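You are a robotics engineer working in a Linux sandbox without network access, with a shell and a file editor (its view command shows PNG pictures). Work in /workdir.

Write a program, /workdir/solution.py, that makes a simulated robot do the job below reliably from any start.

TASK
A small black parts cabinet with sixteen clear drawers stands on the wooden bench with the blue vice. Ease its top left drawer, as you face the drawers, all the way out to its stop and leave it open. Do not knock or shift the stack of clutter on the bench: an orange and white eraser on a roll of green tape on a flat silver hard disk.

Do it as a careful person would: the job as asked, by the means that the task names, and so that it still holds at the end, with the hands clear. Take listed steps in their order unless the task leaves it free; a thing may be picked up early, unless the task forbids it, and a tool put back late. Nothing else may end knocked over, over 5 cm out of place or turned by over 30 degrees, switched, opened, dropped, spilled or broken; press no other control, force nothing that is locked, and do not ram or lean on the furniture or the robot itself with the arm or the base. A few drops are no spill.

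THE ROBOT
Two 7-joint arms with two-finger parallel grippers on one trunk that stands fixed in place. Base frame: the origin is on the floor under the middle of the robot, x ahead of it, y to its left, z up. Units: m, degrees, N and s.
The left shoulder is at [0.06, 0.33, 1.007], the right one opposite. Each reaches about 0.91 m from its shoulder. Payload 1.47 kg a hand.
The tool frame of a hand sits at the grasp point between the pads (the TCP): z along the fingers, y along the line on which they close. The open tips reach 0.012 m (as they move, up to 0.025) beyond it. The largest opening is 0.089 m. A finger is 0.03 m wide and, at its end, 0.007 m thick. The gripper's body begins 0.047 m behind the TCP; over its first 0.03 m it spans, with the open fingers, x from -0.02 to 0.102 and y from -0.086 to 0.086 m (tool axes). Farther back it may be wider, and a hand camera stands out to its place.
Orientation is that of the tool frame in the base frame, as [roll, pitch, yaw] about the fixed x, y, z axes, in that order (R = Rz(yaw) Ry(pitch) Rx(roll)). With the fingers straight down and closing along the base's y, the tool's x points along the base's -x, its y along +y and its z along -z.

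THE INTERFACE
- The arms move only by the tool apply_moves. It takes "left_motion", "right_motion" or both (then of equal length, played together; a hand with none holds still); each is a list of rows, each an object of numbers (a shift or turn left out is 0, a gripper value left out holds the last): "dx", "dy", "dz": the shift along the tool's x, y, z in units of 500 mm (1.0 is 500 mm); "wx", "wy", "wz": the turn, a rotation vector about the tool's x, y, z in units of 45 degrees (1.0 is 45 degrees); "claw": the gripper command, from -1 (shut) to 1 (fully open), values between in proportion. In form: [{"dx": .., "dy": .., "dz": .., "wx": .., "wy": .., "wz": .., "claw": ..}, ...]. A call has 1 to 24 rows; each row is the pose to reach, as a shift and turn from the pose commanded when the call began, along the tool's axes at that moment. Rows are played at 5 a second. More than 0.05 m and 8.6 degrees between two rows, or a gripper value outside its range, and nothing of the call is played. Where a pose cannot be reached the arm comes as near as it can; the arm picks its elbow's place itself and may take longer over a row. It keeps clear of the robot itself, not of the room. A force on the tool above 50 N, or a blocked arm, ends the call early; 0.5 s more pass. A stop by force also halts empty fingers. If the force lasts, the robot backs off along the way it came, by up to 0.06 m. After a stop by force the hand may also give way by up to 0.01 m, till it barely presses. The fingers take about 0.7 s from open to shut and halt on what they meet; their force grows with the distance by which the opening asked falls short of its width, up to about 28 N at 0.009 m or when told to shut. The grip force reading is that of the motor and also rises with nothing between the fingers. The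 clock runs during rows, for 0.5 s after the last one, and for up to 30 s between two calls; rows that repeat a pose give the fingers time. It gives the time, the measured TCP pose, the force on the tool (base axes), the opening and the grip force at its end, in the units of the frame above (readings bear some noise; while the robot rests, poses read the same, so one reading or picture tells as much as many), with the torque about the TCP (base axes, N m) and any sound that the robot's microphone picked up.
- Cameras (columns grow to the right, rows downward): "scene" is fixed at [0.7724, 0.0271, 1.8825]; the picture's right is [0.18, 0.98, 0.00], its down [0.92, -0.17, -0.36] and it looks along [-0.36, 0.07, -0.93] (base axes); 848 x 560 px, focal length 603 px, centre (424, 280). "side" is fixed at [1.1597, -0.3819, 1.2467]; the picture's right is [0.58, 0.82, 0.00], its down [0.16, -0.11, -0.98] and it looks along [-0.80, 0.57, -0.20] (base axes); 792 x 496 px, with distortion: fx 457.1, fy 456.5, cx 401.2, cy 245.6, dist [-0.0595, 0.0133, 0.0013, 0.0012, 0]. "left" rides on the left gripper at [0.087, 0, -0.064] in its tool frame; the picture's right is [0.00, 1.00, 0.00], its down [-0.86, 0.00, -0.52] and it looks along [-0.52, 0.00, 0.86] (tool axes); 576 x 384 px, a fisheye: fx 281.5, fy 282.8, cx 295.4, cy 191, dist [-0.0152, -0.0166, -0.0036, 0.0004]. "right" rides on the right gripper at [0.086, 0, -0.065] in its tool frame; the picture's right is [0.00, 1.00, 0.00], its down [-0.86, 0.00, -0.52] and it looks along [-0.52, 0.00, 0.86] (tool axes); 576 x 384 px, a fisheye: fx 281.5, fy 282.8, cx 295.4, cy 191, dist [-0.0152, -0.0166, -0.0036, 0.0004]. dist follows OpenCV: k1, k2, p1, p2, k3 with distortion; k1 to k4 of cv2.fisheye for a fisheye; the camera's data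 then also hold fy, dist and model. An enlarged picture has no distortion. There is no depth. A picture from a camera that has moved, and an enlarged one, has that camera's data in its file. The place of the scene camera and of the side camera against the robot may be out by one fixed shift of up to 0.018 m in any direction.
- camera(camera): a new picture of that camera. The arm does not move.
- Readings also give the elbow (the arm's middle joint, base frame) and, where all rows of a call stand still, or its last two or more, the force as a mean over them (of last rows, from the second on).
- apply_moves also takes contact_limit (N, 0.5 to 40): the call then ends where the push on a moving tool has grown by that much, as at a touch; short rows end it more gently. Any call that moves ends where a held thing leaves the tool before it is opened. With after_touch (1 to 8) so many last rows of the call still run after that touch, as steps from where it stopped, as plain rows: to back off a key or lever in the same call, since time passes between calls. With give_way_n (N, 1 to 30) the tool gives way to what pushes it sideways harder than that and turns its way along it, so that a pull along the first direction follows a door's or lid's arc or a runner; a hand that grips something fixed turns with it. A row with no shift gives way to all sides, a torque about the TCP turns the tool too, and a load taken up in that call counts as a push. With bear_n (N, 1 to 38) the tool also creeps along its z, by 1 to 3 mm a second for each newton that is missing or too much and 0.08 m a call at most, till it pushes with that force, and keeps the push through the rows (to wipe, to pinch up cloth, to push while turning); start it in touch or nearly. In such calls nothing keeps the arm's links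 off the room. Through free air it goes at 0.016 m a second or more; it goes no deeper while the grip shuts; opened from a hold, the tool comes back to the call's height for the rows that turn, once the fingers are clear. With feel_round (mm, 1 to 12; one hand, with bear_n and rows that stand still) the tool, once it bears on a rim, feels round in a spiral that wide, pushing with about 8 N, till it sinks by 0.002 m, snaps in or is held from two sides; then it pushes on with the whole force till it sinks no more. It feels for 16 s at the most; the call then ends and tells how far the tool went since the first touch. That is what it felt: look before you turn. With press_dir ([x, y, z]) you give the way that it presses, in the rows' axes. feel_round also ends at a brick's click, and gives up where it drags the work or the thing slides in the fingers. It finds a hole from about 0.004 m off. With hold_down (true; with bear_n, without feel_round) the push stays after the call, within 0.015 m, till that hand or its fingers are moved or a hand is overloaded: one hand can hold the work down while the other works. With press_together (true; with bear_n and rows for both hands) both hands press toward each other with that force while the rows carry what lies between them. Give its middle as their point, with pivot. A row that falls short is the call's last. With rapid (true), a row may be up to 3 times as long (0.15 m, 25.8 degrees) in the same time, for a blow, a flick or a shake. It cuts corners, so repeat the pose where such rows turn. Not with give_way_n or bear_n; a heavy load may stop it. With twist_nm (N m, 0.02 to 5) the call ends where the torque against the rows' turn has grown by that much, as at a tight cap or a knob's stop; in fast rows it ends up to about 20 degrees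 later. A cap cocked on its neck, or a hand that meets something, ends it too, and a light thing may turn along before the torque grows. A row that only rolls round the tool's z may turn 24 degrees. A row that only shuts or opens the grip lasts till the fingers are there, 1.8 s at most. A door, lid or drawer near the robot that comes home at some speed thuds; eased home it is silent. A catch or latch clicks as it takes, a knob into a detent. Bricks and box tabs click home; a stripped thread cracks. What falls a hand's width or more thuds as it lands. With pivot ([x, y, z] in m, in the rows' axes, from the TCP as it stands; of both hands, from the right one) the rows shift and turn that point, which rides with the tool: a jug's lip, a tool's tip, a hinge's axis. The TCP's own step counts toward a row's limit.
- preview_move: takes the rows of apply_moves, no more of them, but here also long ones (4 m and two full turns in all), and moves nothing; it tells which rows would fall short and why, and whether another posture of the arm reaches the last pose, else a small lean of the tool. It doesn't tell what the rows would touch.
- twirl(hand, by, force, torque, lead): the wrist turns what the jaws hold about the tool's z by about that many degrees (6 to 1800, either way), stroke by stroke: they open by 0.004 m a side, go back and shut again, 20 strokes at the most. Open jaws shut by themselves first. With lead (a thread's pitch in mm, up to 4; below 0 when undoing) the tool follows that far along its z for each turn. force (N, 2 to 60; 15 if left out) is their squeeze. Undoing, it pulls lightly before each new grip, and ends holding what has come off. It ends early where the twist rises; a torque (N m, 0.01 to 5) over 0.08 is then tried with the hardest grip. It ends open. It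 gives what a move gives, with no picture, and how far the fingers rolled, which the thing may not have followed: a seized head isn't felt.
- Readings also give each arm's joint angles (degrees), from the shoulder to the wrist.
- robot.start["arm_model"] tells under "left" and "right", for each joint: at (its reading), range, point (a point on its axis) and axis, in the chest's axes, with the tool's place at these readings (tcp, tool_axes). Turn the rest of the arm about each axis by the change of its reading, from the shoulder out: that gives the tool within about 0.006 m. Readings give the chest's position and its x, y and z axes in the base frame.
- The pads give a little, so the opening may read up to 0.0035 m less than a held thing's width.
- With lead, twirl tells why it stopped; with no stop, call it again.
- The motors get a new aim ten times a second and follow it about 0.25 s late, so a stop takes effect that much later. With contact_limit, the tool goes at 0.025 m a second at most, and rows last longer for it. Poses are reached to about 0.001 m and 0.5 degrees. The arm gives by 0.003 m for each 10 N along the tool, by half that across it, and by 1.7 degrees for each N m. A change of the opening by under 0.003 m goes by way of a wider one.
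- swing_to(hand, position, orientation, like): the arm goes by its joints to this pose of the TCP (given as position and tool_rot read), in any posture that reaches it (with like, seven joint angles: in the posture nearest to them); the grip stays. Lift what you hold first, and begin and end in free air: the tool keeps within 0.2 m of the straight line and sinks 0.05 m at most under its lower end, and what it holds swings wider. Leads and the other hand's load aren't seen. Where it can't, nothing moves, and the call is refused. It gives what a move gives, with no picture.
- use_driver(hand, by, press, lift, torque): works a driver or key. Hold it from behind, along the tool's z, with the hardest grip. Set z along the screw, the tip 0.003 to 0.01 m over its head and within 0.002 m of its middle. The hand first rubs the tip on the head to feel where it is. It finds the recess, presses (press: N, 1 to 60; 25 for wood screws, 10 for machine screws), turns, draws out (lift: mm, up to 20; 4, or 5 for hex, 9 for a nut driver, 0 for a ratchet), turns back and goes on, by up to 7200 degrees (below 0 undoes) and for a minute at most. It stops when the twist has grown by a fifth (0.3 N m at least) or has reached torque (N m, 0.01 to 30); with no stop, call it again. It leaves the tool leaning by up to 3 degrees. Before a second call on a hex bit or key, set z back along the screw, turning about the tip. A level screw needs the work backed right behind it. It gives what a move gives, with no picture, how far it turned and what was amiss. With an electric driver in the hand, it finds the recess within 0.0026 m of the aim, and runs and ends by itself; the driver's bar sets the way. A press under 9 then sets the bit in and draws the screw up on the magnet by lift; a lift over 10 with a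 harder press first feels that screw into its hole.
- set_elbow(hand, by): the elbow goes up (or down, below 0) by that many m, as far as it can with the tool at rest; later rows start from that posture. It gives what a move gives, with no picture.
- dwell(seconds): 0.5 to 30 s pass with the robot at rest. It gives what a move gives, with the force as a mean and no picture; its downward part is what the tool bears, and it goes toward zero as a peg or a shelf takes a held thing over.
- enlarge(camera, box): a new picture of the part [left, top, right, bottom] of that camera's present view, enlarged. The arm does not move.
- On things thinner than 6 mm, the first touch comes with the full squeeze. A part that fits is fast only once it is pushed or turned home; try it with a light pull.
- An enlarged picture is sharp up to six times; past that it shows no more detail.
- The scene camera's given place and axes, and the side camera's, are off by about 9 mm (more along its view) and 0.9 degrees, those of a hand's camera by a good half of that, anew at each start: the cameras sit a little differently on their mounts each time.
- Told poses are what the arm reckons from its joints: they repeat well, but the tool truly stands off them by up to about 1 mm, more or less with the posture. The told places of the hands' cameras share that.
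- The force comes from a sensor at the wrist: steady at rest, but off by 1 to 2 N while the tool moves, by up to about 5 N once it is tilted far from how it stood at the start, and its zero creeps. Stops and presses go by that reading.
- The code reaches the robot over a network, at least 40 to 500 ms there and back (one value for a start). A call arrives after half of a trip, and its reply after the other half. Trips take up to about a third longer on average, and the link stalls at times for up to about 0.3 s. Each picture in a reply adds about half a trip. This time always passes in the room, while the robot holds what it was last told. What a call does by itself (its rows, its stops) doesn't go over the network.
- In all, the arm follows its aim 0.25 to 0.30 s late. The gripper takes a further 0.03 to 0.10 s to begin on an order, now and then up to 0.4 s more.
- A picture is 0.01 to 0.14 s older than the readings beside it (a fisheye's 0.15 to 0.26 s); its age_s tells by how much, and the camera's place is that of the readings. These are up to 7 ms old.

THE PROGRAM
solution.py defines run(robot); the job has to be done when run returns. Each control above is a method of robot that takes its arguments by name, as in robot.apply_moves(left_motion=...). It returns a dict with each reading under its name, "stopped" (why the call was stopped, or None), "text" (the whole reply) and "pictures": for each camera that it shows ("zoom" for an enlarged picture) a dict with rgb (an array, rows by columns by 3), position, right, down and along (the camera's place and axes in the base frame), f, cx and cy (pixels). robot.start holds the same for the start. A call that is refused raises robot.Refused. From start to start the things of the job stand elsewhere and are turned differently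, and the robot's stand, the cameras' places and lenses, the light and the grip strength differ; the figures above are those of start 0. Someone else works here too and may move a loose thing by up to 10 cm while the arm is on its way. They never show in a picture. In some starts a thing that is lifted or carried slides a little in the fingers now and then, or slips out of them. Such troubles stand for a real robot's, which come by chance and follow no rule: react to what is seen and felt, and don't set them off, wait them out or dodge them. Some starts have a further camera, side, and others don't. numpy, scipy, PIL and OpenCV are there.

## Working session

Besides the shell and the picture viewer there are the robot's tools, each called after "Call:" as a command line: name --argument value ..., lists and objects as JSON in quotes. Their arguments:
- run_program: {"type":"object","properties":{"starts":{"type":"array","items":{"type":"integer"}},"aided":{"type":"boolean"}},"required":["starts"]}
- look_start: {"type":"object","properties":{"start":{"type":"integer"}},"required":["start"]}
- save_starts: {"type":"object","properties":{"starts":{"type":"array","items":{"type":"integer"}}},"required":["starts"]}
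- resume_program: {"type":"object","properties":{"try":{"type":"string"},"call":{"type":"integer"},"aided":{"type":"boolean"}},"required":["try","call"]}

Start 0 reads:
t: 0.0
left_position: [0.2669, 0.1774, 1.306]
left_tool_rot: [180.0, 0.0, -180.0]
left_wrist_force: [0.0, 0.0, 0.0]
left_torque: [0.0, 0.0, 0.0]
left_gripper_width: 0.0888
left_gripper_force: 0.1
left_joint angles: [44.5, -22.1, -4.5, 78.2, -2.0, 123.8, -140.8]
left_elbow: [0.0191, 0.3758, 1.2981]
right_position: [0.3155, -0.0558, 1.2535]
right_tool_rot: [180.0, 0.0, -180.0]
right_wrist_force: [0.0, 0.0, 0.0]
right_torque: [0.0, 0.0, 0.0]
right_gripper_width: 0.0888
right_gripper_force: 0.1
right_joint angles: [42.0, -8.8, 4.2, 77.7, 0.7, 111.1, -133.6]
right_elbow: [0.0621, -0.3229, 1.3052]
chest position: [-0.0002, 0.0, 1.0072]
chest axes: [[1.0, -0.0002, 0.0], [0.0002, 1.0, 0.0], [0.0, 0.0, 1.0]]
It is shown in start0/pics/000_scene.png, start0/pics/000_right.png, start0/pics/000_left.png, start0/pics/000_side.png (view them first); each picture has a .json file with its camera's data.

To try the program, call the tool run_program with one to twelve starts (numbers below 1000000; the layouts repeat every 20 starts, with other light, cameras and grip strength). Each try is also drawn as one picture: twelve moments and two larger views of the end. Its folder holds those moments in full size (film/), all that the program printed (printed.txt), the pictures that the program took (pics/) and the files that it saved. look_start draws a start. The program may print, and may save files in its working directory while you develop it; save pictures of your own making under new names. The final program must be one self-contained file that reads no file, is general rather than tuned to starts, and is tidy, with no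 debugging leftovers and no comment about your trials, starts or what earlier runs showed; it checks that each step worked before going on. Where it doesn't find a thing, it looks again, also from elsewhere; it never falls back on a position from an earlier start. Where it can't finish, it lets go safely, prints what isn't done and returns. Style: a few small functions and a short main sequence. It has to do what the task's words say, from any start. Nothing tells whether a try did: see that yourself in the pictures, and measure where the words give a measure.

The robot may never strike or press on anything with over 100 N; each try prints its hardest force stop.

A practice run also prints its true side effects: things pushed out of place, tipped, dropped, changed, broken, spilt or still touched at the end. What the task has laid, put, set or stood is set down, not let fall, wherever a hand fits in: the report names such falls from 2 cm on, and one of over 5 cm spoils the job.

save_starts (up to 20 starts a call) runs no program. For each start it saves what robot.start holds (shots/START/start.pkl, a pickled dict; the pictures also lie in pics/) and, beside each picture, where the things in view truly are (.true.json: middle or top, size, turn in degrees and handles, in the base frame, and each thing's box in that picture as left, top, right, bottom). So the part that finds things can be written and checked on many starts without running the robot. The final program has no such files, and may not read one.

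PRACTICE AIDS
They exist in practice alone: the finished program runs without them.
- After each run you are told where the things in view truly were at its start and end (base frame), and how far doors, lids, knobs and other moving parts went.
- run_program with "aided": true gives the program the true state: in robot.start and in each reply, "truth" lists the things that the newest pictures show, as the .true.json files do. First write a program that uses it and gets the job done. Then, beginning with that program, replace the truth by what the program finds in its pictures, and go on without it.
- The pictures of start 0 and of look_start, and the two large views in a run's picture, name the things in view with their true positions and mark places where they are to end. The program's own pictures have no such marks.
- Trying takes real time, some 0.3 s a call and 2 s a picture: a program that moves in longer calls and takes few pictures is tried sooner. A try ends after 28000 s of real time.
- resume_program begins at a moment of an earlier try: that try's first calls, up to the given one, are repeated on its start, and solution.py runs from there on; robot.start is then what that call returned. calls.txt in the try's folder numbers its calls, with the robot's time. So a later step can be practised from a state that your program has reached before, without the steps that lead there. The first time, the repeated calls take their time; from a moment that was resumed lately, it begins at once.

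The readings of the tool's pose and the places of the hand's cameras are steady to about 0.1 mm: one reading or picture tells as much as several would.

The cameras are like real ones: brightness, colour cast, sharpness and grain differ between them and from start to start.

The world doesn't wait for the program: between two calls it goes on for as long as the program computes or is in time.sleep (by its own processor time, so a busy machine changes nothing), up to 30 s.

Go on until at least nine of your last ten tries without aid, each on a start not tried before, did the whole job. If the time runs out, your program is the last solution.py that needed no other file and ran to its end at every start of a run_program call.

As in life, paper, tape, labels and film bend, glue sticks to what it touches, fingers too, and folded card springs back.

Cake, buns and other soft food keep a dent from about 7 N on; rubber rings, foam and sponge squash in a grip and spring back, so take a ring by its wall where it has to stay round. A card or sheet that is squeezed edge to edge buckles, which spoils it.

```bash
cd /workdir; ls -laR . | head -50; for f in start0/pics/*.json; do echo $f; cat $f; echo; done; nproc; free -g; python3 -c "import cv2,scipy,numpy;print(cv2.__version__,scipy.__version__,numpy.__version__)"
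```

```text
.:
total 16
drwxr-xr-x  4 agent agent 4096 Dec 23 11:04 .
drwxr-xr-x 22 root  root  4096 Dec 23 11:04 ..
drwxr-xr-x  2 agent agent 4096 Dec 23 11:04 pics
drwxr-xr-x  3 agent agent 4096 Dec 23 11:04 start0

./pics:
total 8
drwxr-xr-x 2 agent agent 4096 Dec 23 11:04 .
drwxr-xr-x 4 agent agent 4096 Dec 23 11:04 ..

./start0:
total 12
drwxr-xr-x 3 agent agent 4096 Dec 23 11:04 .
drwxr-xr-x 4 agent agent 4096 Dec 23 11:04 ..
drwxr-xr-x 2 agent agent 4096 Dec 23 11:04 pics

./start0/pics:
total 1796
drwxr-xr-x 2 agent agent   4096 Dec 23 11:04 .
drwxr-xr-x 3 agent agent   4096 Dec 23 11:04 ..
-rw-r--r-- 1 agent agent    272 Jan  1  1970 000_left.json
-rw-r--r-- 1 agent agent 313168 Jan  1  1970 000_left.png
-rw-r--r-- 1 agent agent    275 Jan  1  1970 000_right.json
-rw-r--r-- 1 agent agent 322049 Jan  1  1970 000_right.png
-rw-r--r-- 1 agent agent    196 Jan  1  1970 000_scene.json
-rw-r--r-- 1 agent agent 743869 Jan  1  1970 000_scene.png
-rw-r--r-- 1 agent agent    276 Jan  1  1970 000_side.json
-rw-r--r-- 1 agent agent 427366 Jan  1  1970 000_side.png
start0/pics/000_left.json
{"position": [0.1809, 0.1779, 1.37], "right": [0.0012, 1.0, 0.0001], "down": [0.8558, -0.0011, 0.5173], "along": [0.5173, -0.0005, -0.8558], "f": 281.5, "cx": 295.4, "cy": 191.0, "fy": 282.8, "dist": [-0.0152, -0.0166, -0.0036, 0.0004], "model": "fisheye", "age_s": 0.224}
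start0/pics/000_right.json
{"position": [0.2293, -0.0554, 1.3181], "right": [0.0006, 1.0, 0.0001], "down": [0.8555, -0.0005, 0.5176], "along": [0.5176, -0.0003, -0.8555], "f": 281.5, "cx": 295.4, "cy": 191.0, "fy": 282.8, "dist": [-0.0152, -0.0166, -0.0036, 0.0004], "model": "fisheye", "age_s": 0.181}
start0/pics/000_scene.json
{"position": [0.7724, 0.0271, 1.8825], "right": [0.1813, 0.9834, 0.0], "down": [0.9171, -0.169, -0.3611], "along": [-0.3551, 0.0655, -0.9325], "f": 602.9, "cx": 424.0, "cy": 280.0, "age_s": 0.042}
start0/pics/000_side.json
{"position": [1.1597, -0.3819, 1.2467], "right": [0.5788, 0.8155, 0.0], "down": [0.1617, -0.1148, -0.9801], "along": [-0.7993, 0.5673, -0.1983], "f": 457.1, "cx": 401.2, "cy": 245.6, "fy": 456.5, "dist": [-0.0595, 0.0133, 0.0013, 0.0012, 0], "model": "radial", "age_s": 0.044}
2
               total        used        free      shared  buff/cache   available
Mem:               3           0           3           0           0           3
Swap:              0           0           0
4.12.0 1.16.1 2.3.5
```

View /workdir/start0/pics/000_scene.png

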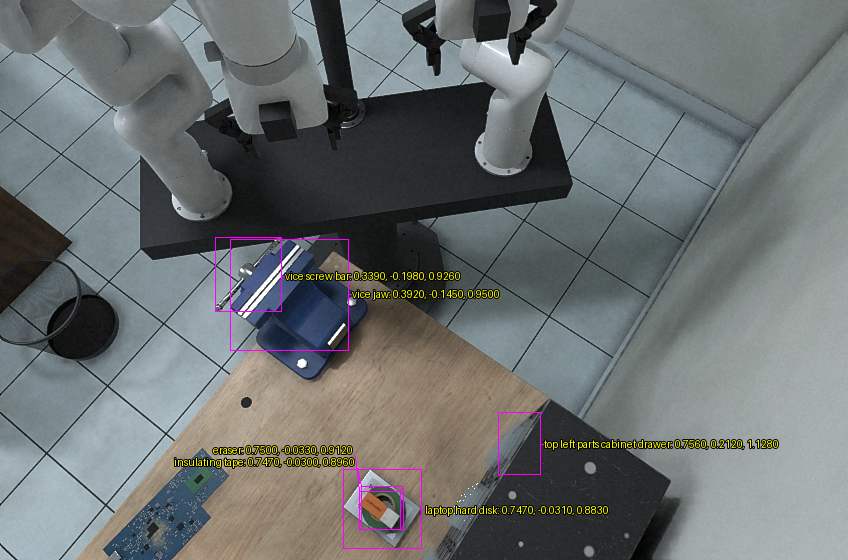

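View /workdir/start0/pics/000_right.png

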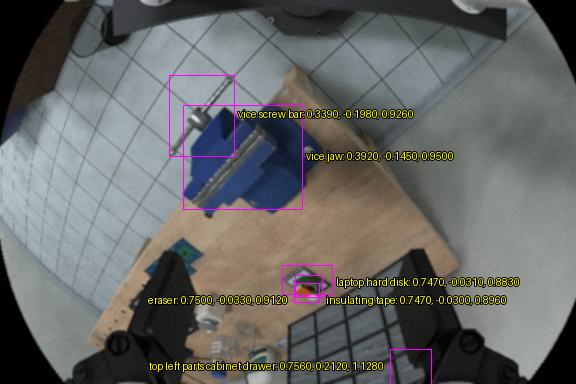

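View /workdir/start0/pics/000_left.png

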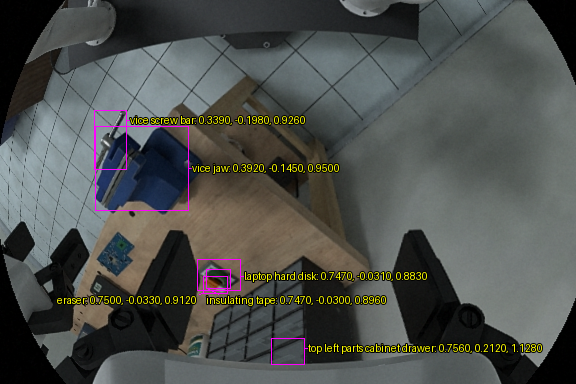

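View /workdir/start0/pics/000_side.png

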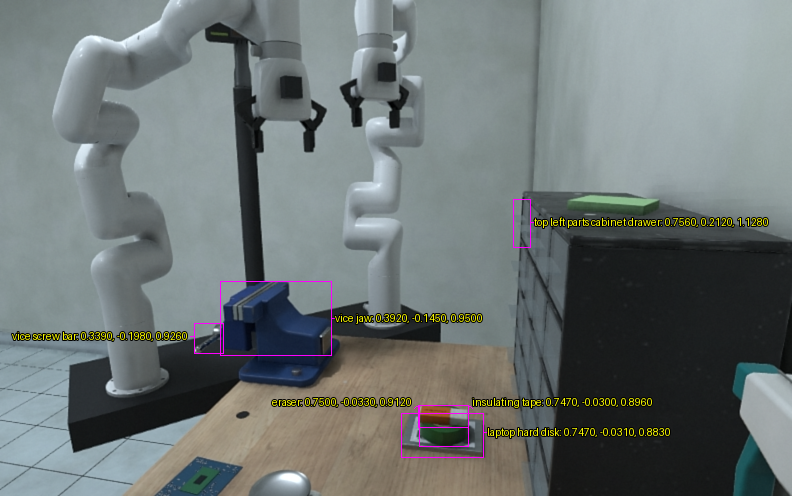

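Call:
save_starts --starts '[0,1,2,3,4,5,6,7,8,9,10,11,12,13,14,15,16,17,18,19]'

```text
shots/0: start.pkl, pics/000_scene.true.json, pics/000_right.true.json, pics/000_left.true.json, pics/000_side.true.json
shots/1: start.pkl, pics/000_scene.true.json, pics/000_right.true.json, pics/000_left.true.json, pics/000_side.true.json
shots/2: start.pkl, pics/000_scene.true.json, pics/000_right.true.json, pics/000_left.true.json, pics/000_side.true.json
shots/3: start.pkl, pics/000_scene.true.json, pics/000_right.true.json, pics/000_left.true.json, pics/000_side.true.json
shots/4: start.pkl, pics/000_scene.true.json, pics/000_right.true.json, pics/000_left.true.json, pics/000_side.true.json
shots/5: start.pkl, pics/000_scene.true.json, pics/000_right.true.json, pics/000_left.true.json, pics/000_side.true.json
shots/6: start.pkl, pics/000_scene.true.json, pics/000_right.true.json, pics/000_left.true.json, pics/000_side.true.json
shots/7: start.pkl, pics/000_scene.true.json, pics/000_right.true.json, pics/000_left.true.json, pics/000_side.true.json
shots/8: start.pkl, pics/000_scene.true.json, pics/000_right.true.json, pics/000_left.true.json, pics/000_side.true.json
shots/9: start.pkl, pics/000_scene.true.json, pics/000_right.true.json, pics/000_left.true.json, pics/000_side.true.json
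shots/10: start.pkl, pics/000_scene.true.json, pics/000_right.true.json, pics/000_left.true.json, pics/000_side.true.json
shots/11: start.pkl, pics/000_scene.true.json, pics/000_right.true.json, pics/000_left.true.json, pics/000_side.true.json
shots/12: start.pkl, pics/000_scene.true.json, pics/000_right.true.json, pics/000_left.true.json, pics/000_side.true.json
shots/13: start.pkl, pics/000_scene.true.json, pics/000_right.true.json, pics/000_left.true.json, pics/000_side.true.json
shots/14: start.pkl, pics/000_scene.true.json, pics/000_right.true.json, pics/000_left.true.json, pics/000_side.true.json
shots/15: start.pkl, pics/000_scene.true.json, pics/000_right.true.json, pics/000_left.true.json, pics/000_side.true.json
shots/16: start.pkl, pics/000_scene.true.json, pics/000_right.true.json, pics/000_left.true.json, pics/000_side.true.json
shots/17: start.pkl, pics/000_scene.true.json, pics/000_right.true.json, pics/000_left.true.json, pics/000_side.true.json
shots/18: start.pkl, pics/000_scene.true.json, pics/000_right.true.json, pics/000_left.true.json, pics/000_side.true.json
shots/19: start.pkl, pics/000_scene.true.json, pics/000_right.true.json, pics/000_left.true.json, pics/000_side.true.json
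```

```bash
cd /workdir; ls shots/0 shots/0/pics; cat shots/0/pics/000_scene.true.json; echo; python3 -c "
import pickle
s=pickle.load(open('shots/0/start.pkl','rb'))
for k,v in s.items():
    if k=='pictures':
        for c,p in v.items(): print(c,{a:(b if a!='rgb' else b.shape) for a,b in p.items()})
    else: print(k,repr(v))
"
```

```text
shots/0:
pics
start.pkl

shots/0/pics:
000_left.json
000_left.png
000_left.true.json
000_right.json
000_right.png
000_right.true.json
000_scene.json
000_scene.png
000_scene.true.json
000_side.json
000_side.png
000_side.true.json
{"time_s": 0.0, "things": [{"name": "top left parts cabinet drawer", "centre": [0.756, 0.212, 1.128], "handles": [[0.698, 0.154, 1.143]], "moves": "slides", "axis": [-0.71, -0.71, 0.0], "now": 0.0, "shut_open": [0.0, 0.125], "box": [498, 412, 540, 474]}, {"name": "laptop hard disk", "centre": [0.747, -0.031, 0.883], "size": [0.1, 0.07, 0.007], "yaw": 45.0, "tilt": 0, "foot_top_z": [0.88, 0.887], "box": [343, 469, 421, 548]}, {"name": "insulating tape", "centre": [0.747, -0.03, 0.896], "size": [0.062, 0.062, 0.019], "yaw": 45.0, "tilt": 0, "foot_top_z": [0.887, 0.906], "box": [361, 486, 403, 529]}, {"name": "eraser", "centre": [0.75, -0.033, 0.912], "size": [0.062, 0.022, 0.012], "yaw": 45.0, "tilt": 0, "foot_top_z": [0.906, 0.918], "box": [359, 491, 400, 529]}, {"name": "vice jaw", "centre": [0.392, -0.145, 0.95], "moves": "slides", "axis": [-0.71, -0.71, 0.0], "now": -0.0, "shut_open": [0.0, 0.08], "box": [230, 239, 348, 350]}, {"name": "vice screw bar", "centre": [0.339, -0.198, 0.926], "handles": [[0.338, -0.199, 0.926]], "moves": "turns", "axis": [-0.71, -0.71, 0.0], "pivot": [0.351, -0.187, 0.926], "now": -0.0, "shut_open": [0.0, 200.0], "box": [215, 237, 281, 311]}]}
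stopped None
text 't: 0.0\nleft_position: [0.2669, 0.1774, 1.306]\nleft_tool_rot: [180.0, 0.0, -180.0]\nleft_wrist_force: [0.0, 0.0, 0.0]\nleft_torque: [0.0, 0.0, 0.0]\nleft_gripper_width: 0.0888\nleft_gripper_force: 0.1\nleft_joint angles: [44.5, -22.1, -4.5, 78.2, -2.0, 123.8, -140.8]\nleft_elbow: [0.0191, 0.3758, 1.2981]\nright_position: [0.3155, -0.0558, 1.2535]\nright_tool_rot: [180.0, 0.0, -180.0]\nright_wrist_force: [0.0, 0.0, 0.0]\nright_torque: [0.0, 0.0, 0.0]\nright_gripper_width: 0.0888\nright_gripper_force: 0.1\nright_joint angles: [42.0, -8.8, 4.2, 77.7, 0.7, 111.1, -133.6]\nright_elbow: [0.0621, -0.3229, 1.3052]\nchest position: [-0.0002, 0.0, 1.0072]\nchest axes: [[1.0, -0.0002, 0.0], [0.0002, 1.0, 0.0], [0.0, 0.0, 1.0]]'
t 0.0
left_position [0.2669, 0.1774, 1.306]
left_tool_rot [180.0, 0.0, -180.0]
left_wrist_force [0.0, 0.0, 0.0]
left_torque [0.0, 0.0, 0.0]
left_gripper_width 0.0888
left_gripper_force 0.1
left_joint angles [44.5, -22.1, -4.5, 78.2, -2.0, 123.8, -140.8]
left_elbow [0.0191, 0.3758, 1.2981]
right_position [0.3155, -0.0558, 1.2535]
right_tool_rot [180.0, 0.0, -180.0]
right_wrist_force [0.0, 0.0, 0.0]
right_torque [0.0, 0.0, 0.0]
right_gripper_width 0.0888
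right_gripper_force 0.1
right_joint angles [42.0, -8.8, 4.2, 77.7, 0.7, 111.1, -133.6]
right_elbow [0.0621, -0.3229, 1.3052]
chest position [-0.0002, 0.0, 1.0072]
chest axes [[1.0, -0.0002, 0.0], [0.0002, 1.0, 0.0], [0.0, 0.0, 1.0]]
scene {'position': array([0.7724, 0.0271, 1.8825]), 'right': array([0.1813, 0.9834, 0.    ]), 'down': array([ 0.9171, -0.169 , -0.3611]), 'along': array([-0.3551,  0.0655, -0.9325]), 'f': 602.9, 'cx': 424.0, 'cy': 280.0, 'age_s': 0.042, 'rgb': (560, 848, 3)}
right {'position': array([ 0.2293, -0.0554,  1.3181]), 'right': array([6.e-04, 1.e+00, 1.e-04]), 'down': array([ 8.555e-01, -5.000e-04,  5.176e-01]), 'along': array([ 5.176e-01, -3.000e-04, -8.555e-01]), 'f': 281.5, 'cx': 295.4, 'cy': 191.0, 'fy': 282.8, 'dist': array([-0.0152, -0.0166, -0.0036,  0.0004]), 'model': 'fisheye', 'age_s': 0.181, 'rgb': (384, 576, 3)}
left {'position': array([0.1809, 0.1779, 1.37  ]), 'right': array([1.2e-03, 1.0e+00, 1.0e-04]), 'down': array([ 0.8558, -0.0011,  0.5173]), 'along': array([ 5.173e-01, -5.000e-04, -8.558e-01]), 'f': 281.5, 'cx': 295.4, 'cy': 191.0, 'fy': 282.8, 'dist': array([-0.0152, -0.0166, -0.0036,  0.0004]), 'model': 'fisheye', 'age_s': 0.224, 'rgb': (384, 576, 3)}
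side {'position': array([ 1.1597, -0.3819,  1.2467]), 'right': array([0.5788, 0.8155, 0.    ]), 'down': array([ 0.1617, -0.1148, -0.9801]), 'along': array([-0.7993,  0.5673, -0.1983]), 'f': 457.1, 'cx': 401.2, 'cy': 245.6, 'fy': 456.5, 'dist': array([-0.0595,  0.0133,  0.0013,  0.0012,  0.    ]), 'model': 'radial', 'age_s': 0.044, 'rgb': (496, 792, 3)}
arm_model {'left': {'at': [44.53, -22.1, -4.51, 78.25, -2.05, 123.77, -140.79], 'range': [[-175.0, 175.0], [-116.0, 118.0], [-175.0, 175.0], [-3.0, 181.0], [-175.0, 175.0], [-95.0, 178.0], [-175.0, 175.0]], 'point': [[0.06, 0.33, 0.0], [0.06, 0.33, 0.0], [-0.0186, 0.4073, 0.2715], [0.0189, 0.3762, 0.2912], [0.2079, 0.2256, 0.5459], [0.2079, 0.2256, 0.5459], [0.2668, 0.1775, 0.4489]], 'axis': [[0.0, 0.0, -1.0], [0.7013, 0.7128, 0.0], [0.2681, -0.2638, -0.9266], [0.6472, 0.7617, -0.0296], [-0.644, 0.5256, -0.5558], [0.6322, 0.7748, 0.0001], [0.0, -0.0001, 1.0]], 'slides': [False, False, False, False, False, False, False], 'tcp': [0.2668, 0.1776, 0.2991], 'tool_axes': [[-1.0, 0.0002, 0.0], [0.0002, 1.0, 0.0001], [0.0, 0.0001, -1.0]]}, 'right': {'at': [41.96, -8.81, 4.23, 77.69, 0.69, 111.09, -133.61], 'range': [[-175.0, 175.0], [-116.0, 118.0], [-175.0, 175.0], [-3.0, 181.0], [-175.0, 175.0], [-95.0, 178.0], [-175.0, 175.0]], 'point': [[0.06, -0.33, 0.0], [0.06, -0.33, 0.0], [0.0266, -0.36, 0.2895], [0.0625, -0.3225, 0.2976], [0.2629, -0.1107, 0.4932], [0.2629, -0.1107, 0.4932], [0.3154, -0.0557, 0.3962]], 'axis': [[0.0, 0.0, 1.0], [-0.6687, 0.7436, 0.0], [-0.1139, -0.1025, 0.9882], [-0.7211, 0.6928, -0.0113], [0.6434, 0.6756, 0.36], [-0.7241, 0.6897, -0.0001], [0.0001, 0.0001, -1.0]], 'slides': [False, False, False, False, False, False, False], 'tcp': [0.3154, -0.0557, 0.2464], 'tool_axes': [[-1.0, 0.0, -0.0001], [0.0, 1.0,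 0.0001], [0.0001, 0.0001, -1.0]]}}
```

```bash
cd /workdir; python3 -c "
import pickle,json,glob
for i in range(20):
    s=pickle.load(open(f'shots/{i}/start.pkl','rb'))
    T={}
    for f in glob.glob(f'shots/{i}/pics/*.true.json'):
        d=json.load(open(f))
        for t in (d if isinstance(d,list) else d['things']): T[t['name']]=t
    print(i,list(s['pictures']),s['left_position'],s['right_position'],s['chest position'] if 'chest position' in s else None, s['pictures']['scene']['position'])
    for n,t in T.items():
        print('    ',{k:v for k,v in t.items() if k!='box'})
"
```

```text
0 ['scene', 'right', 'left', 'side'] [0.2669, 0.1774, 1.306] [0.3155, -0.0558, 1.2535] [-0.0002, 0.0, 1.0072] [0.7724 0.0271 1.8825]
     {'name': 'top left parts cabinet drawer', 'centre': [0.756, 0.212, 1.128], 'handles': [[0.698, 0.154, 1.143]], 'moves': 'slides', 'axis': [-0.71, -0.71, 0.0], 'now': 0.0, 'shut_open': [0.0, 0.125]}
     {'name': 'laptop hard disk', 'centre': [0.747, -0.031, 0.883], 'size': [0.1, 0.07, 0.007], 'yaw': 45.0, 'tilt': 0, 'foot_top_z': [0.88, 0.887]}
     {'name': 'insulating tape', 'centre': [0.747, -0.03, 0.896], 'size': [0.062, 0.062, 0.019], 'yaw': 45.0, 'tilt': 0, 'foot_top_z': [0.887, 0.906]}
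     {'name': 'eraser', 'centre': [0.75, -0.033, 0.912], 'size': [0.062, 0.022, 0.012], 'yaw': 45.0, 'tilt': 0, 'foot_top_z': [0.906, 0.918]}
     {'name': 'vice jaw', 'centre': [0.392, -0.145, 0.95], 'moves': 'slides', 'axis': [-0.71, -0.71, 0.0], 'now': -0.0, 'shut_open': [0.0, 0.08]}
     {'name': 'vice screw bar', 'centre': [0.339, -0.198, 0.926], 'handles': [[0.338, -0.199, 0.926]], 'moves': 'turns', 'axis': [-0.71, -0.71, 0.0], 'pivot': [0.351, -0.187, 0.926], 'now': -0.0, 'shut_open': [0.0, 200.0]}
1 ['scene', 'right', 'left', 'side'] [0.3242, 0.2199, 1.2534] [0.3161, -0.0518, 1.2534] [0.0001, -0.0, 1.0069] [0.7408 0.1438 1.8457]
     {'name': 'top left parts cabinet drawer', 'centre': [0.756, 0.212, 1.128], 'handles': [[0.698, 0.154, 1.143]], 'moves': 'slides', 'axis': [-0.71, -0.71, 0.0], 'now': 0.0, 'shut_open': [0.0, 0.125]}
     {'name': 'laptop hard disk', 'centre': [0.564, 0.016, 0.883], 'size': [0.1, 0.07, 0.007], 'yaw': 45.0, 'tilt': 0, 'foot_top_z': [0.88, 0.887]}
     {'name': 'insulating tape', 'centre': [0.563, 0.017, 0.896], 'size': [0.062, 0.062, 0.019], 'yaw': 45.0, 'tilt': 0, 'foot_top_z': [0.887, 0.906]}
     {'name': 'eraser', 'centre': [0.566, 0.013, 0.912], 'size': [0.062, 0.022, 0.012], 'yaw': 45.0, 'tilt': 0, 'foot_top_z': [0.906, 0.918]}
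     {'name': 'vice jaw', 'centre': [0.392, -0.145, 0.95], 'moves': 'slides', 'axis': [-0.71, -0.71, 0.0], 'now': -0.0, 'shut_open': [0.0, 0.08]}
     {'name': 'vice screw bar', 'centre': [0.339, -0.198, 0.926], 'handles': [[0.338, -0.199, 0.926]], 'moves': 'turns', 'axis': [-0.71, -0.71, 0.0], 'pivot': [0.351, -0.187, 0.926], 'now': -0.0, 'shut_open': [0.0, 200.0]}
2 ['scene', 'right', 'left', 'side'] [0.3252, 0.2191, 1.2531] [0.3128, -0.0696, 1.2813] [-0.0001, -0.0, 1.007] [0.8508 0.0743 1.9132]
     {'name': 'top left parts cabinet drawer', 'centre': [0.756, 0.212, 1.128], 'handles': [[0.698, 0.154, 1.143]], 'moves': 'slides', 'axis': [-0.71, -0.71, 0.0], 'now': 0.0, 'shut_open': [0.0, 0.125]}
     {'name': 'laptop hard disk', 'centre': [0.576, -0.202, 0.883], 'size': [0.1, 0.07, 0.007], 'yaw': 45.0, 'tilt': 0, 'foot_top_z': [0.88, 0.887]}
     {'name': 'insulating tape', 'centre': [0.576, -0.201, 0.896], 'size': [0.062, 0.062, 0.019], 'yaw': 45.0, 'tilt': 0, 'foot_top_z': [0.887, 0.906]}
     {'name': 'eraser', 'centre': [0.579, -0.204, 0.912], 'size': [0.062, 0.022, 0.012], 'yaw': 45.0, 'tilt': 0, 'foot_top_z': [0.906, 0.918]}
     {'name': 'vice jaw', 'centre': [0.392, -0.145, 0.95], 'moves': 'slides', 'axis': [-0.71, -0.71, 0.0], 'now': -0.0, 'shut_open': [0.0, 0.08]}
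     {'name': 'vice screw bar', 'centre': [0.339, -0.198, 0.926], 'handles': [[0.338, -0.199, 0.926]], 'moves': 'turns', 'axis': [-0.71, -0.71, 0.0], 'pivot': [0.351, -0.187, 0.926], 'now': -0.0, 'shut_open': [0.0, 200.0]}
3 ['scene', 'right', 'left', 'side'] [0.2621, 0.1842, 1.3071] [0.3878, -0.0541, 1.2532] [-0.0002, 0.0, 1.0069] [ 0.495  -0.1823  1.8465]
     {'name': 'top left parts cabinet drawer', 'centre': [0.756, 0.212, 1.128], 'handles': [[0.698, 0.154, 1.143]], 'moves': 'slides', 'axis': [-0.71, -0.71, 0.0], 'now': 0.0, 'shut_open': [0.0, 0.125]}
     {'name': 'laptop hard disk', 'centre': [0.626, -0.046, 0.883], 'size': [0.1, 0.07, 0.007], 'yaw': 45.0, 'tilt': 0, 'foot_top_z': [0.88, 0.887]}
     {'name': 'insulating tape', 'centre': [0.625, -0.046, 0.896], 'size': [0.062, 0.062, 0.019], 'yaw': 45.0, 'tilt': 0, 'foot_top_z': [0.887, 0.906]}
     {'name': 'eraser', 'centre': [0.628, -0.049, 0.912], 'size': [0.062, 0.022, 0.012], 'yaw': 45.0, 'tilt': 0, 'foot_top_z': [0.906, 0.918]}
     {'name': 'vice jaw', 'centre': [0.392, -0.145, 0.95], 'moves': 'slides', 'axis': [-0.71, -0.71, 0.0], 'now': -0.0, 'shut_open': [0.0, 0.08]}
     {'name': 'vice screw bar', 'centre': [0.339, -0.198, 0.926], 'handles': [[0.338, -0.199, 0.926]], 'moves': 'turns', 'axis': [-0.71, -0.71, 0.0], 'pivot': [0.351, -0.187, 0.926], 'now': -0.0, 'shut_open': [0.0, 200.0]}
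4 ['scene', 'right', 'left', 'side'] [0.3106, 0.2378, 1.2962] [0.3083, -0.0879, 1.2892] [0.0, 0.0001, 1.0069] [ 0.6026 -0.2762  1.8861]
     {'name': 'top left parts cabinet drawer', 'centre': [0.756, 0.212, 1.128], 'handles': [[0.698, 0.154, 1.143]], 'moves': 'slides', 'axis': [-0.71, -0.71, 0.0], 'now': 0.0, 'shut_open': [0.0, 0.125]}
     {'name': 'laptop hard disk', 'centre': [0.728, -0.149, 0.883], 'size': [0.1, 0.07, 0.007], 'yaw': 45.0, 'tilt': 0, 'foot_top_z': [0.88, 0.887]}
     {'name': 'insulating tape', 'centre': [0.728, -0.148, 0.896], 'size': [0.062, 0.062, 0.019], 'yaw': 45.0, 'tilt': 0, 'foot_top_z': [0.887, 0.906]}
     {'name': 'eraser', 'centre': [0.731, -0.151, 0.912], 'size': [0.062, 0.022, 0.012], 'yaw': 45.0, 'tilt': 0, 'foot_top_z': [0.906, 0.918]}
     {'name': 'vice jaw', 'centre': [0.392, -0.145, 0.95], 'moves': 'slides', 'axis': [-0.71, -0.71, 0.0], 'now': -0.0, 'shut_open': [0.0, 0.08]}
     {'name': 'vice screw bar', 'centre': [0.339, -0.198, 0.926], 'handles': [[0.338, -0.199, 0.926]], 'moves': 'turns', 'axis': [-0.71, -0.71, 0.0], 'pivot': [0.351, -0.187, 0.926], 'now': -0.0, 'shut_open': [0.0, 200.0]}
5 ['scene', 'right', 'left', 'side'] [0.3228, 0.2204, 1.2535] [0.3082, -0.0878, 1.2532] [-0.0001, -0.0, 1.007] [0.4695 0.0708 1.9856]
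     {'name': 'top left parts cabinet drawer', 'centre': [0.756, 0.212, 1.128], 'handles': [[0.698, 0.154, 1.143]], 'moves': 'slides', 'axis': [-0.71, -0.71, 0.0], 'now': 0.0, 'shut_open': [0.0, 0.125]}
     {'name': 'laptop hard disk', 'centre': [0.554, -0.224, 0.883], 'size': [0.1, 0.07, 0.007], 'yaw': 45.0, 'tilt': 0, 'foot_top_z': [0.88, 0.887]}
     {'name': 'insulating tape', 'centre': [0.554, -0.223, 0.896], 'size': [0.062, 0.062, 0.019], 'yaw': 45.0, 'tilt': 0, 'foot_top_z': [0.887, 0.906]}
     {'name': 'eraser', 'centre': [0.557, -0.226, 0.912], 'size': [0.062, 0.022, 0.012], 'yaw': 45.0, 'tilt': 0, 'foot_top_z': [0.906, 0.918]}
     {'name': 'vice jaw', 'centre': [0.392, -0.145, 0.95], 'moves': 'slides', 'axis': [-0.71, -0.71, 0.0], 'now': -0.0, 'shut_open': [0.0, 0.08]}
     {'name': 'vice screw bar', 'centre': [0.339, -0.198, 0.926], 'handles': [[0.338, -0.199, 0.926]], 'moves': 'turns', 'axis': [-0.71, -0.71, 0.0], 'pivot': [0.351, -0.187, 0.926], 'now': -0.0, 'shut_open': [0.0, 200.0]}
6 ['scene', 'right', 'left', 'side'] [0.3146, 0.2329, 1.2533] [0.3164, -0.0508, 1.2532] [0.0, -0.0, 1.007] [ 0.7595 -0.1386  1.8729]
     {'name': 'top left parts cabinet drawer', 'centre': [0.756, 0.212, 1.128], 'handles': [[0.698, 0.154, 1.143]], 'moves': 'slides', 'axis': [-0.71, -0.71, 0.0], 'now': 0.0, 'shut_open': [0.0, 0.125]}
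     {'name': 'laptop hard disk', 'centre': [0.658, -0.12, 0.883], 'size': [0.1, 0.07, 0.007], 'yaw': 45.0, 'tilt': 0, 'foot_top_z': [0.88, 0.887]}
     {'name': 'insulating tape', 'centre': [0.657, -0.12, 0.896], 'size': [0.062, 0.062, 0.019], 'yaw': 45.0, 'tilt': 0, 'foot_top_z': [0.887, 0.906]}
     {'name': 'eraser', 'centre': [0.66, -0.123, 0.912], 'size': [0.062, 0.022, 0.012], 'yaw': 45.0, 'tilt': 0, 'foot_top_z': [0.906, 0.918]}
     {'name': 'vice jaw', 'centre': [0.392, -0.145, 0.95], 'moves': 'slides', 'axis': [-0.71, -0.71, 0.0], 'now': -0.0, 'shut_open': [0.0, 0.08]}
     {'name': 'vice screw bar', 'centre': [0.339, -0.198, 0.926], 'handles': [[0.338, -0.199, 0.926]], 'moves': 'turns', 'axis': [-0.71, -0.71, 0.0], 'pivot': [0.351, -0.187, 0.926], 'now': -0.0, 'shut_open': [0.0, 200.0]}
7 ['scene', 'right', 'left', 'side'] [0.2555, 0.1935, 1.3257] [0.311, -0.0785, 1.2532] [0.0001, -0.0001, 1.007] [ 0.6189 -0.0755  1.9692]
     {'name': 'top left parts cabinet drawer', 'centre': [0.756, 0.212, 1.128], 'handles': [[0.698, 0.154, 1.143]], 'moves': 'slides', 'axis': [-0.71, -0.71, 0.0], 'now': 0.0, 'shut_open': [0.0, 0.125]}
     {'name': 'laptop hard disk', 'centre': [0.567, -0.211, 0.883], 'size': [0.1, 0.07, 0.007], 'yaw': 45.0, 'tilt': 0, 'foot_top_z': [0.88, 0.887]}
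     {'name': 'insulating tape', 'centre': [0.567, -0.21, 0.896], 'size': [0.062, 0.062, 0.019], 'yaw': 45.0, 'tilt': 0, 'foot_top_z': [0.887, 0.906]}
     {'name': 'eraser', 'centre': [0.57, -0.214, 0.912], 'size': [0.062, 0.022, 0.012], 'yaw': 45.0, 'tilt': 0, 'foot_top_z': [0.906, 0.918]}
     {'name': 'vice jaw', 'centre': [0.392, -0.145, 0.95], 'moves': 'slides', 'axis': [-0.71, -0.71, 0.0], 'now': -0.0, 'shut_open': [0.0, 0.08]}
     {'name': 'vice screw bar', 'centre': [0.339, -0.198, 0.926], 'handles': [[0.338, -0.199, 0.926]], 'moves': 'turns', 'axis': [-0.71, -0.71, 0.0], 'pivot': [0.351, -0.187, 0.926], 'now': -0.0, 'shut_open': [0.0, 200.0]}
8 ['scene', 'right', 'left', 'side'] [0.3279, 0.2137, 1.2535] [0.3135, -0.0666, 1.2862] [-0.0, -0.0001, 1.0072] [0.595  0.076  1.9043]
     {'name': 'top left parts cabinet drawer', 'centre': [0.756, 0.212, 1.128], 'handles': [[0.698, 0.154, 1.143]], 'moves': 'slides', 'axis': [-0.71, -0.71, 0.0], 'now': 0.0, 'shut_open': [0.0, 0.125]}
     {'name': 'laptop hard disk', 'centre': [0.652, -0.072, 0.883], 'size': [0.1, 0.07, 0.007], 'yaw': 45.0, 'tilt': 0, 'foot_top_z': [0.88, 0.887]}
     {'name': 'insulating tape', 'centre': [0.651, -0.072, 0.896], 'size': [0.062, 0.062, 0.019], 'yaw': 45.0, 'tilt': 0, 'foot_top_z': [0.887, 0.906]}
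     {'name': 'eraser', 'centre': [0.655, -0.075, 0.912], 'size': [0.062, 0.022, 0.012], 'yaw': 45.0, 'tilt': 0, 'foot_top_z': [0.906, 0.918]}
     {'name': 'vice jaw', 'centre': [0.392, -0.145, 0.95], 'moves': 'slides', 'axis': [-0.71, -0.71, 0.0], 'now': -0.0, 'shut_open': [0.0, 0.08]}
     {'name': 'vice screw bar', 'centre': [0.339, -0.198, 0.926], 'handles': [[0.338, -0.199, 0.926]], 'moves': 'turns', 'axis': [-0.71, -0.71, 0.0], 'pivot': [0.351, -0.187, 0.926], 'now': -0.0, 'shut_open': [0.0, 200.0]}
     {'name': 'usb stick', 'centre': [0.757, 0.213, 1.115], 'size': [0.058, 0.018, 0.009], 'yaw': 45.0, 'tilt': 0, 'foot_top_z': [1.111, 1.12]}
9 ['scene', 'right', 'left', 'side'] [0.3168, 0.2306, 1.2864] [0.3134, -0.0675, 1.2531] [0.0, 0.0001, 1.0069] [0.7926 0.0405 1.934 ]
     {'name': 'top left parts cabinet drawer', 'centre': [0.756, 0.212, 1.128], 'handles': [[0.698, 0.154, 1.143]], 'moves': 'slides', 'axis': [-0.71, -0.71, 0.0], 'now': 0.0, 'shut_open': [0.0, 0.125]}
     {'name': 'laptop hard disk', 'centre': [0.751, -0.171, 0.883], 'size': [0.1, 0.07, 0.007], 'yaw': 45.0, 'tilt': 0, 'foot_top_z': [0.88, 0.887]}
     {'name': 'insulating tape', 'centre': [0.75, -0.171, 0.896], 'size': [0.062, 0.062, 0.019], 'yaw': 45.0, 'tilt': 0, 'foot_top_z': [0.887, 0.906]}
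     {'name': 'eraser', 'centre': [0.754, -0.174, 0.912], 'size': [0.062, 0.022, 0.012], 'yaw': 45.0, 'tilt': 0, 'foot_top_z': [0.906, 0.918]}
     {'name': 'vice jaw', 'centre': [0.392, -0.145, 0.95], 'moves': 'slides', 'axis': [-0.71, -0.71, 0.0], 'now': -0.0, 'shut_open': [0.0, 0.08]}
     {'name': 'vice screw bar', 'centre': [0.339, -0.198, 0.926], 'handles': [[0.338, -0.199, 0.926]], 'moves': 'turns', 'axis': [-0.71, -0.71, 0.0], 'pivot': [0.351, -0.187, 0.926], 'now': -0.0, 'shut_open': [0.0, 200.0]}
10 ['scene', 'right', 'left', 'side'] [0.3194, 0.2259, 1.2531] [0.314, -0.0628, 1.2528] [0.0, 0.0001, 1.0068] [ 0.7657 -0.1354  1.8571]
     {'name': 'top left parts cabinet drawer', 'centre': [0.756, 0.212, 1.128], 'handles': [[0.698, 0.154, 1.143]], 'moves': 'slides', 'axis': [-0.71, -0.71, 0.0], 'now': 0.0, 'shut_open': [0.0, 0.125]}
     {'name': 'laptop hard disk', 'centre': [0.762, -0.016, 0.883], 'size': [0.1, 0.07, 0.007], 'yaw': 45.0, 'tilt': 0, 'foot_top_z': [0.88, 0.887]}
     {'name': 'insulating tape', 'centre': [0.762, -0.015, 0.896], 'size': [0.062, 0.062, 0.019], 'yaw': 45.0, 'tilt': 0, 'foot_top_z': [0.887, 0.906]}
     {'name': 'eraser', 'centre': [0.765, -0.018, 0.912], 'size': [0.062, 0.022, 0.012], 'yaw': 45.0, 'tilt': 0, 'foot_top_z': [0.906, 0.918]}
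     {'name': 'vice jaw', 'centre': [0.392, -0.145, 0.95], 'moves': 'slides', 'axis': [-0.71, -0.71, 0.0], 'now': -0.0, 'shut_open': [0.0, 0.08]}
     {'name': 'vice screw bar', 'centre': [0.339, -0.198, 0.926], 'handles': [[0.338, -0.199, 0.926]], 'moves': 'turns', 'axis': [-0.71, -0.71, 0.0], 'pivot': [0.351, -0.187, 0.926], 'now': -0.0, 'shut_open': [0.0, 200.0]}
11 ['scene', 'right', 'left', 'side'] [0.2501, 0.1999, 1.3341] [0.3161, -0.0512, 1.2533] [0.0002, 0.0, 1.0071] [0.645  0.0742 1.9216]
     {'name': 'top left parts cabinet drawer', 'centre': [0.756, 0.212, 1.128], 'handles': [[0.698, 0.154, 1.143]], 'moves': 'slides', 'axis': [-0.71, -0.71, 0.0], 'now': 0.0, 'shut_open': [0.0, 0.125]}
     {'name': 'laptop hard disk', 'centre': [0.722, -0.056, 0.883], 'size': [0.1, 0.07, 0.007], 'yaw': 45.0, 'tilt': 0, 'foot_top_z': [0.88, 0.887]}
     {'name': 'insulating tape', 'centre': [0.721, -0.055, 0.896], 'size': [0.062, 0.062, 0.019], 'yaw': 45.0, 'tilt': 0, 'foot_top_z': [0.887, 0.906]}
     {'name': 'eraser', 'centre': [0.725, -0.059, 0.912], 'size': [0.062, 0.022, 0.012], 'yaw': 45.0, 'tilt': 0, 'foot_top_z': [0.906, 0.918]}
     {'name': 'vice jaw', 'centre': [0.392, -0.145, 0.95], 'moves': 'slides', 'axis': [-0.71, -0.71, 0.0], 'now': -0.0, 'shut_open': [0.0, 0.08]}
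     {'name': 'vice screw bar', 'centre': [0.339, -0.198, 0.926], 'handles': [[0.338, -0.199, 0.926]], 'moves': 'turns', 'axis': [-0.71, -0.71, 0.0], 'pivot': [0.351, -0.187, 0.926], 'now': -0.0, 'shut_open': [0.0, 200.0]}
12 ['scene', 'right', 'left', 'side'] [0.3332, 0.2064, 1.2535] [0.3175, -0.0415, 1.2524] [0.0, -0.0, 1.0071] [0.4715 0.0489 1.908 ]
     {'name': 'top left parts cabinet drawer', 'centre': [0.756, 0.212, 1.128], 'handles': [[0.698, 0.154, 1.143]], 'moves': 'slides', 'axis': [-0.71, -0.71, 0.0], 'now': 0.0, 'shut_open': [0.0, 0.125]}
     {'name': 'laptop hard disk', 'centre': [0.711, -0.067, 0.883], 'size': [0.1, 0.07, 0.007], 'yaw': 45.0, 'tilt': 0, 'foot_top_z': [0.88, 0.887]}
     {'name': 'insulating tape', 'centre': [0.71, -0.067, 0.896], 'size': [0.062, 0.062, 0.019], 'yaw': 45.0, 'tilt': 0, 'foot_top_z': [0.887, 0.906]}
     {'name': 'eraser', 'centre': [0.713, -0.07, 0.912], 'size': [0.062, 0.022, 0.012], 'yaw': 45.0, 'tilt': 0, 'foot_top_z': [0.906, 0.918]}
     {'name': 'vice jaw', 'centre': [0.392, -0.145, 0.95], 'moves': 'slides', 'axis': [-0.71, -0.71, 0.0], 'now': -0.0, 'shut_open': [0.0, 0.08]}
     {'name': 'vice screw bar', 'centre': [0.339, -0.198, 0.926], 'handles': [[0.338, -0.199, 0.926]], 'moves': 'turns', 'axis': [-0.71, -0.71, 0.0], 'pivot': [0.351, -0.187, 0.926], 'now': -0.0, 'shut_open': [0.0, 200.0]}
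13 ['scene', 'right', 'left', 'side'] [0.3393, 0.1952, 1.2784] [0.3114, -0.0736, 1.2532] [-0.0, -0.0, 1.0069] [ 0.6339 -0.0793  1.9494]
     {'name': 'top left parts cabinet drawer', 'centre': [0.756, 0.212, 1.128], 'handles': [[0.698, 0.154, 1.143]], 'moves': 'slides', 'axis': [-0.71, -0.71, 0.0], 'now': 0.0, 'shut_open': [0.0, 0.125]}
     {'name': 'laptop hard disk', 'centre': [0.764, -0.185, 0.883], 'size': [0.1, 0.07, 0.007], 'yaw': 45.0, 'tilt': 0, 'foot_top_z': [0.88, 0.887]}
     {'name': 'insulating tape', 'centre': [0.764, -0.184, 0.896], 'size': [0.062, 0.062, 0.019], 'yaw': 45.0, 'tilt': 0, 'foot_top_z': [0.887, 0.906]}
     {'name': 'eraser', 'centre': [0.767, -0.187, 0.912], 'size': [0.062, 0.022, 0.012], 'yaw': 45.0, 'tilt': 0, 'foot_top_z': [0.906, 0.918]}
     {'name': 'vice jaw', 'centre': [0.392, -0.145, 0.95], 'moves': 'slides', 'axis': [-0.71, -0.71, 0.0], 'now': -0.0, 'shut_open': [0.0, 0.08]}
     {'name': 'vice screw bar', 'centre': [0.339, -0.198, 0.926], 'handles': [[0.338, -0.199, 0.926]], 'moves': 'turns', 'axis': [-0.71, -0.71, 0.0], 'pivot': [0.351, -0.187, 0.926], 'now': -0.0, 'shut_open': [0.0, 200.0]}
14 ['scene', 'right', 'left', 'side'] [0.2485, 0.2017, 1.3398] [0.3135, -0.067, 1.2532] [0.0001, 0.0002, 1.0073] [0.7276 0.0399 1.9624]
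     {'name': 'top left parts cabinet drawer', 'centre': [0.756, 0.212, 1.128], 'handles': [[0.698, 0.154, 1.143]], 'moves': 'slides', 'axis': [-0.71, -0.71, 0.0], 'now': 0.0, 'shut_open': [0.0, 0.125]}
     {'name': 'laptop hard disk', 'centre': [0.576, -0.202, 0.883], 'size': [0.1, 0.07, 0.007], 'yaw': 45.0, 'tilt': 0, 'foot_top_z': [0.88, 0.887]}
     {'name': 'insulating tape', 'centre': [0.575, -0.202, 0.896], 'size': [0.062, 0.062, 0.019], 'yaw': 45.0, 'tilt': 0, 'foot_top_z': [0.887, 0.906]}
     {'name': 'eraser', 'centre': [0.578, -0.205, 0.912], 'size': [0.062, 0.022, 0.012], 'yaw': 45.0, 'tilt': 0, 'foot_top_z': [0.906, 0.918]}
     {'name': 'vice jaw', 'centre': [0.392, -0.145, 0.95], 'moves': 'slides', 'axis': [-0.71, -0.71, 0.0], 'now': -0.0, 'shut_open': [0.0, 0.08]}
     {'name': 'vice screw bar', 'centre': [0.339, -0.198, 0.926], 'handles': [[0.338, -0.199, 0.926]], 'moves': 'turns', 'axis': [-0.71, -0.71, 0.0], 'pivot': [0.351, -0.187, 0.926], 'now': -0.0, 'shut_open': [0.0, 200.0]}
15 ['scene', 'right', 'left', 'side'] [0.3277, 0.2135, 1.2537] [0.3126, -0.0698, 1.2532] [-0.0001, -0.0002, 1.0071] [0.6172 0.188  1.8748]
     {'name': 'top left parts cabinet drawer', 'centre': [0.756, 0.212, 1.128], 'handles': [[0.698, 0.154, 1.143]], 'moves': 'slides', 'axis': [-0.71, -0.71, 0.0], 'now': 0.0, 'shut_open': [0.0, 0.125]}
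     {'name': 'laptop hard disk', 'centre': [0.581, -0.001, 0.883], 'size': [0.1, 0.07, 0.007], 'yaw': 45.0, 'tilt': 0, 'foot_top_z': [0.88, 0.887]}
     {'name': 'insulating tape', 'centre': [0.58, 0.0, 0.896], 'size': [0.062, 0.062, 0.019], 'yaw': 45.0, 'tilt': 0, 'foot_top_z': [0.887, 0.906]}
     {'name': 'eraser', 'centre': [0.583, -0.004, 0.912], 'size': [0.062, 0.022, 0.012], 'yaw': 45.0, 'tilt': 0, 'foot_top_z': [0.906, 0.918]}
     {'name': 'vice jaw', 'centre': [0.392, -0.145, 0.95], 'moves': 'slides', 'axis': [-0.71, -0.71, 0.0], 'now': -0.0, 'shut_open': [0.0, 0.08]}
     {'name': 'vice screw bar', 'centre': [0.339, -0.198, 0.926], 'handles': [[0.338, -0.199, 0.926]], 'moves': 'turns', 'axis': [-0.71, -0.71, 0.0], 'pivot': [0.351, -0.187, 0.926], 'now': -0.0, 'shut_open': [0.0, 200.0]}
16 ['scene', 'right', 'left', 'side'] [0.3293, 0.2115, 1.2837] [0.3126, -0.0706, 1.2531] [-0.0002, 0.0001, 1.0072] [0.6593 0.1043 1.974 ]
     {'name': 'top left parts cabinet drawer', 'centre': [0.756, 0.212, 1.128], 'handles': [[0.698, 0.154, 1.143]], 'moves': 'slides', 'axis': [-0.71, -0.71, 0.0], 'now': 0.0, 'shut_open': [0.0, 0.125]}
     {'name': 'laptop hard disk', 'centre': [0.561, -0.217, 0.883], 'size': [0.1, 0.07, 0.007], 'yaw': 45.0, 'tilt': 0, 'foot_top_z': [0.88, 0.887]}
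     {'name': 'insulating tape', 'centre': [0.56, -0.217, 0.896], 'size': [0.062, 0.062, 0.019], 'yaw': 45.0, 'tilt': 0, 'foot_top_z': [0.887, 0.906]}
     {'name': 'eraser', 'centre': [0.563, -0.22, 0.912], 'size': [0.062, 0.022, 0.012], 'yaw': 45.0, 'tilt': 0, 'foot_top_z': [0.906, 0.918]}
     {'name': 'vice jaw', 'centre': [0.392, -0.145, 0.95], 'moves': 'slides', 'axis': [-0.71, -0.71, 0.0], 'now': -0.0, 'shut_open': [0.0, 0.08]}
     {'name': 'vice screw bar', 'centre': [0.339, -0.198, 0.926], 'handles': [[0.338, -0.199, 0.926]], 'moves': 'turns', 'axis': [-0.71, -0.71, 0.0], 'pivot': [0.351, -0.187, 0.926], 'now': -0.0, 'shut_open': [0.0, 200.0]}
17 ['scene', 'right', 'left', 'side'] [0.3217, 0.2231, 1.2531] [0.3093, -0.084, 1.2535] [-0.0, 0.0001, 1.007] [ 0.7179 -0.0308  1.8414]
     {'name': 'top left parts cabinet drawer', 'centre': [0.756, 0.212, 1.128], 'handles': [[0.698, 0.154, 1.143]], 'moves': 'slides', 'axis': [-0.71, -0.71, 0.0], 'now': 0.0, 'shut_open': [0.0, 0.125]}
     {'name': 'laptop hard disk', 'centre': [0.561, 0.018, 0.883], 'size': [0.1, 0.07, 0.007], 'yaw': 45.0, 'tilt': 0, 'foot_top_z': [0.88, 0.887]}
     {'name': 'insulating tape', 'centre': [0.561, 0.019, 0.896], 'size': [0.062, 0.062, 0.019], 'yaw': 45.0, 'tilt': 0, 'foot_top_z': [0.887, 0.906]}
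     {'name': 'eraser', 'centre': [0.564, 0.016, 0.912], 'size': [0.062, 0.022, 0.012], 'yaw': 45.0, 'tilt': 0, 'foot_top_z': [0.906, 0.918]}
     {'name': 'vice jaw', 'centre': [0.392, -0.145, 0.95], 'moves': 'slides', 'axis': [-0.71, -0.71, 0.0], 'now': -0.0, 'shut_open': [0.0, 0.08]}
     {'name': 'vice screw bar', 'centre': [0.339, -0.198, 0.926], 'handles': [[0.338, -0.199, 0.926]], 'moves': 'turns', 'axis': [-0.71, -0.71, 0.0], 'pivot': [0.351, -0.187, 0.926], 'now': -0.0, 'shut_open': [0.0, 200.0]}
18 ['scene', 'right', 'left', 'side'] [0.341, 0.1916, 1.2536] [0.3123, -0.072, 1.2535] [0.0, -0.0001, 1.0068] [0.6003 0.1581 1.8965]
     {'name': 'top left parts cabinet drawer', 'centre': [0.756, 0.212, 1.128], 'handles': [[0.698, 0.154, 1.143]], 'moves': 'slides', 'axis': [-0.71, -0.71, 0.0], 'now': 0.0, 'shut_open': [0.0, 0.125]}
     {'name': 'laptop hard disk', 'centre': [0.728, -0.05, 0.883], 'size': [0.1, 0.07, 0.007], 'yaw': 45.0, 'tilt': 0, 'foot_top_z': [0.88, 0.887]}
     {'name': 'insulating tape', 'centre': [0.728, -0.049, 0.896], 'size': [0.062, 0.062, 0.019], 'yaw': 45.0, 'tilt': 0, 'foot_top_z': [0.887, 0.906]}
     {'name': 'eraser', 'centre': [0.731, -0.052, 0.912], 'size': [0.062, 0.022, 0.012], 'yaw': 45.0, 'tilt': 0, 'foot_top_z': [0.906, 0.918]}
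     {'name': 'vice jaw', 'centre': [0.392, -0.145, 0.95], 'moves': 'slides', 'axis': [-0.71, -0.71, 0.0], 'now': -0.0, 'shut_open': [0.0, 0.08]}
     {'name': 'vice screw bar', 'centre': [0.339, -0.198, 0.926], 'handles': [[0.338, -0.199, 0.926]], 'moves': 'turns', 'axis': [-0.71, -0.71, 0.0], 'pivot': [0.351, -0.187, 0.926], 'now': -0.0, 'shut_open': [0.0, 200.0]}
     {'name': 'usb stick', 'centre': [0.757, 0.213, 1.115], 'size': [0.058, 0.018, 0.009], 'yaw': 45.0, 'tilt': 0, 'foot_top_z': [1.111, 1.12]}
     {'name': 'memory module', 'centre': [0.733, 0.189, 1.039], 'size': [0.07, 0.03, 0.002], 'yaw': 133.0, 'tilt': 0, 'foot_top_z': [1.038, 1.04]}
19 ['scene', 'right', 'left', 'side'] [0.2595, 0.1885, 1.305] [0.3095, -0.0834, 1.2877] [0.0002, -0.0, 1.007] [0.7047 0.1819 1.8587]
     {'name': 'top left parts cabinet drawer', 'centre': [0.756, 0.212, 1.128], 'handles': [[0.698, 0.154, 1.143]], 'moves': 'slides', 'axis': [-0.71, -0.71, 0.0], 'now': 0.0, 'shut_open': [0.0, 0.125]}
     {'name': 'laptop hard disk', 'centre': [0.586, -0.006, 0.883], 'size': [0.1, 0.07, 0.007], 'yaw': 45.0, 'tilt': 0, 'foot_top_z': [0.88, 0.887]}
     {'name': 'insulating tape', 'centre': [0.586, -0.006, 0.896], 'size': [0.062, 0.062, 0.019], 'yaw': 45.0, 'tilt': 0, 'foot_top_z': [0.887, 0.906]}
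     {'name': 'eraser', 'centre': [0.589, -0.009, 0.912], 'size': [0.062, 0.022, 0.012], 'yaw': 45.0, 'tilt': 0, 'foot_top_z': [0.906, 0.918]}
     {'name': 'vice jaw', 'centre': [0.392, -0.145, 0.95], 'moves': 'slides', 'axis': [-0.71, -0.71, 0.0], 'now': -0.0, 'shut_open': [0.0, 0.08]}
     {'name': 'vice screw bar', 'centre': [0.339, -0.198, 0.926], 'handles': [[0.338, -0.199, 0.926]], 'moves': 'turns', 'axis': [-0.71, -0.71, 0.0], 'pivot': [0.351, -0.187, 0.926], 'now': -0.0, 'shut_open': [0.0, 200.0]}
```

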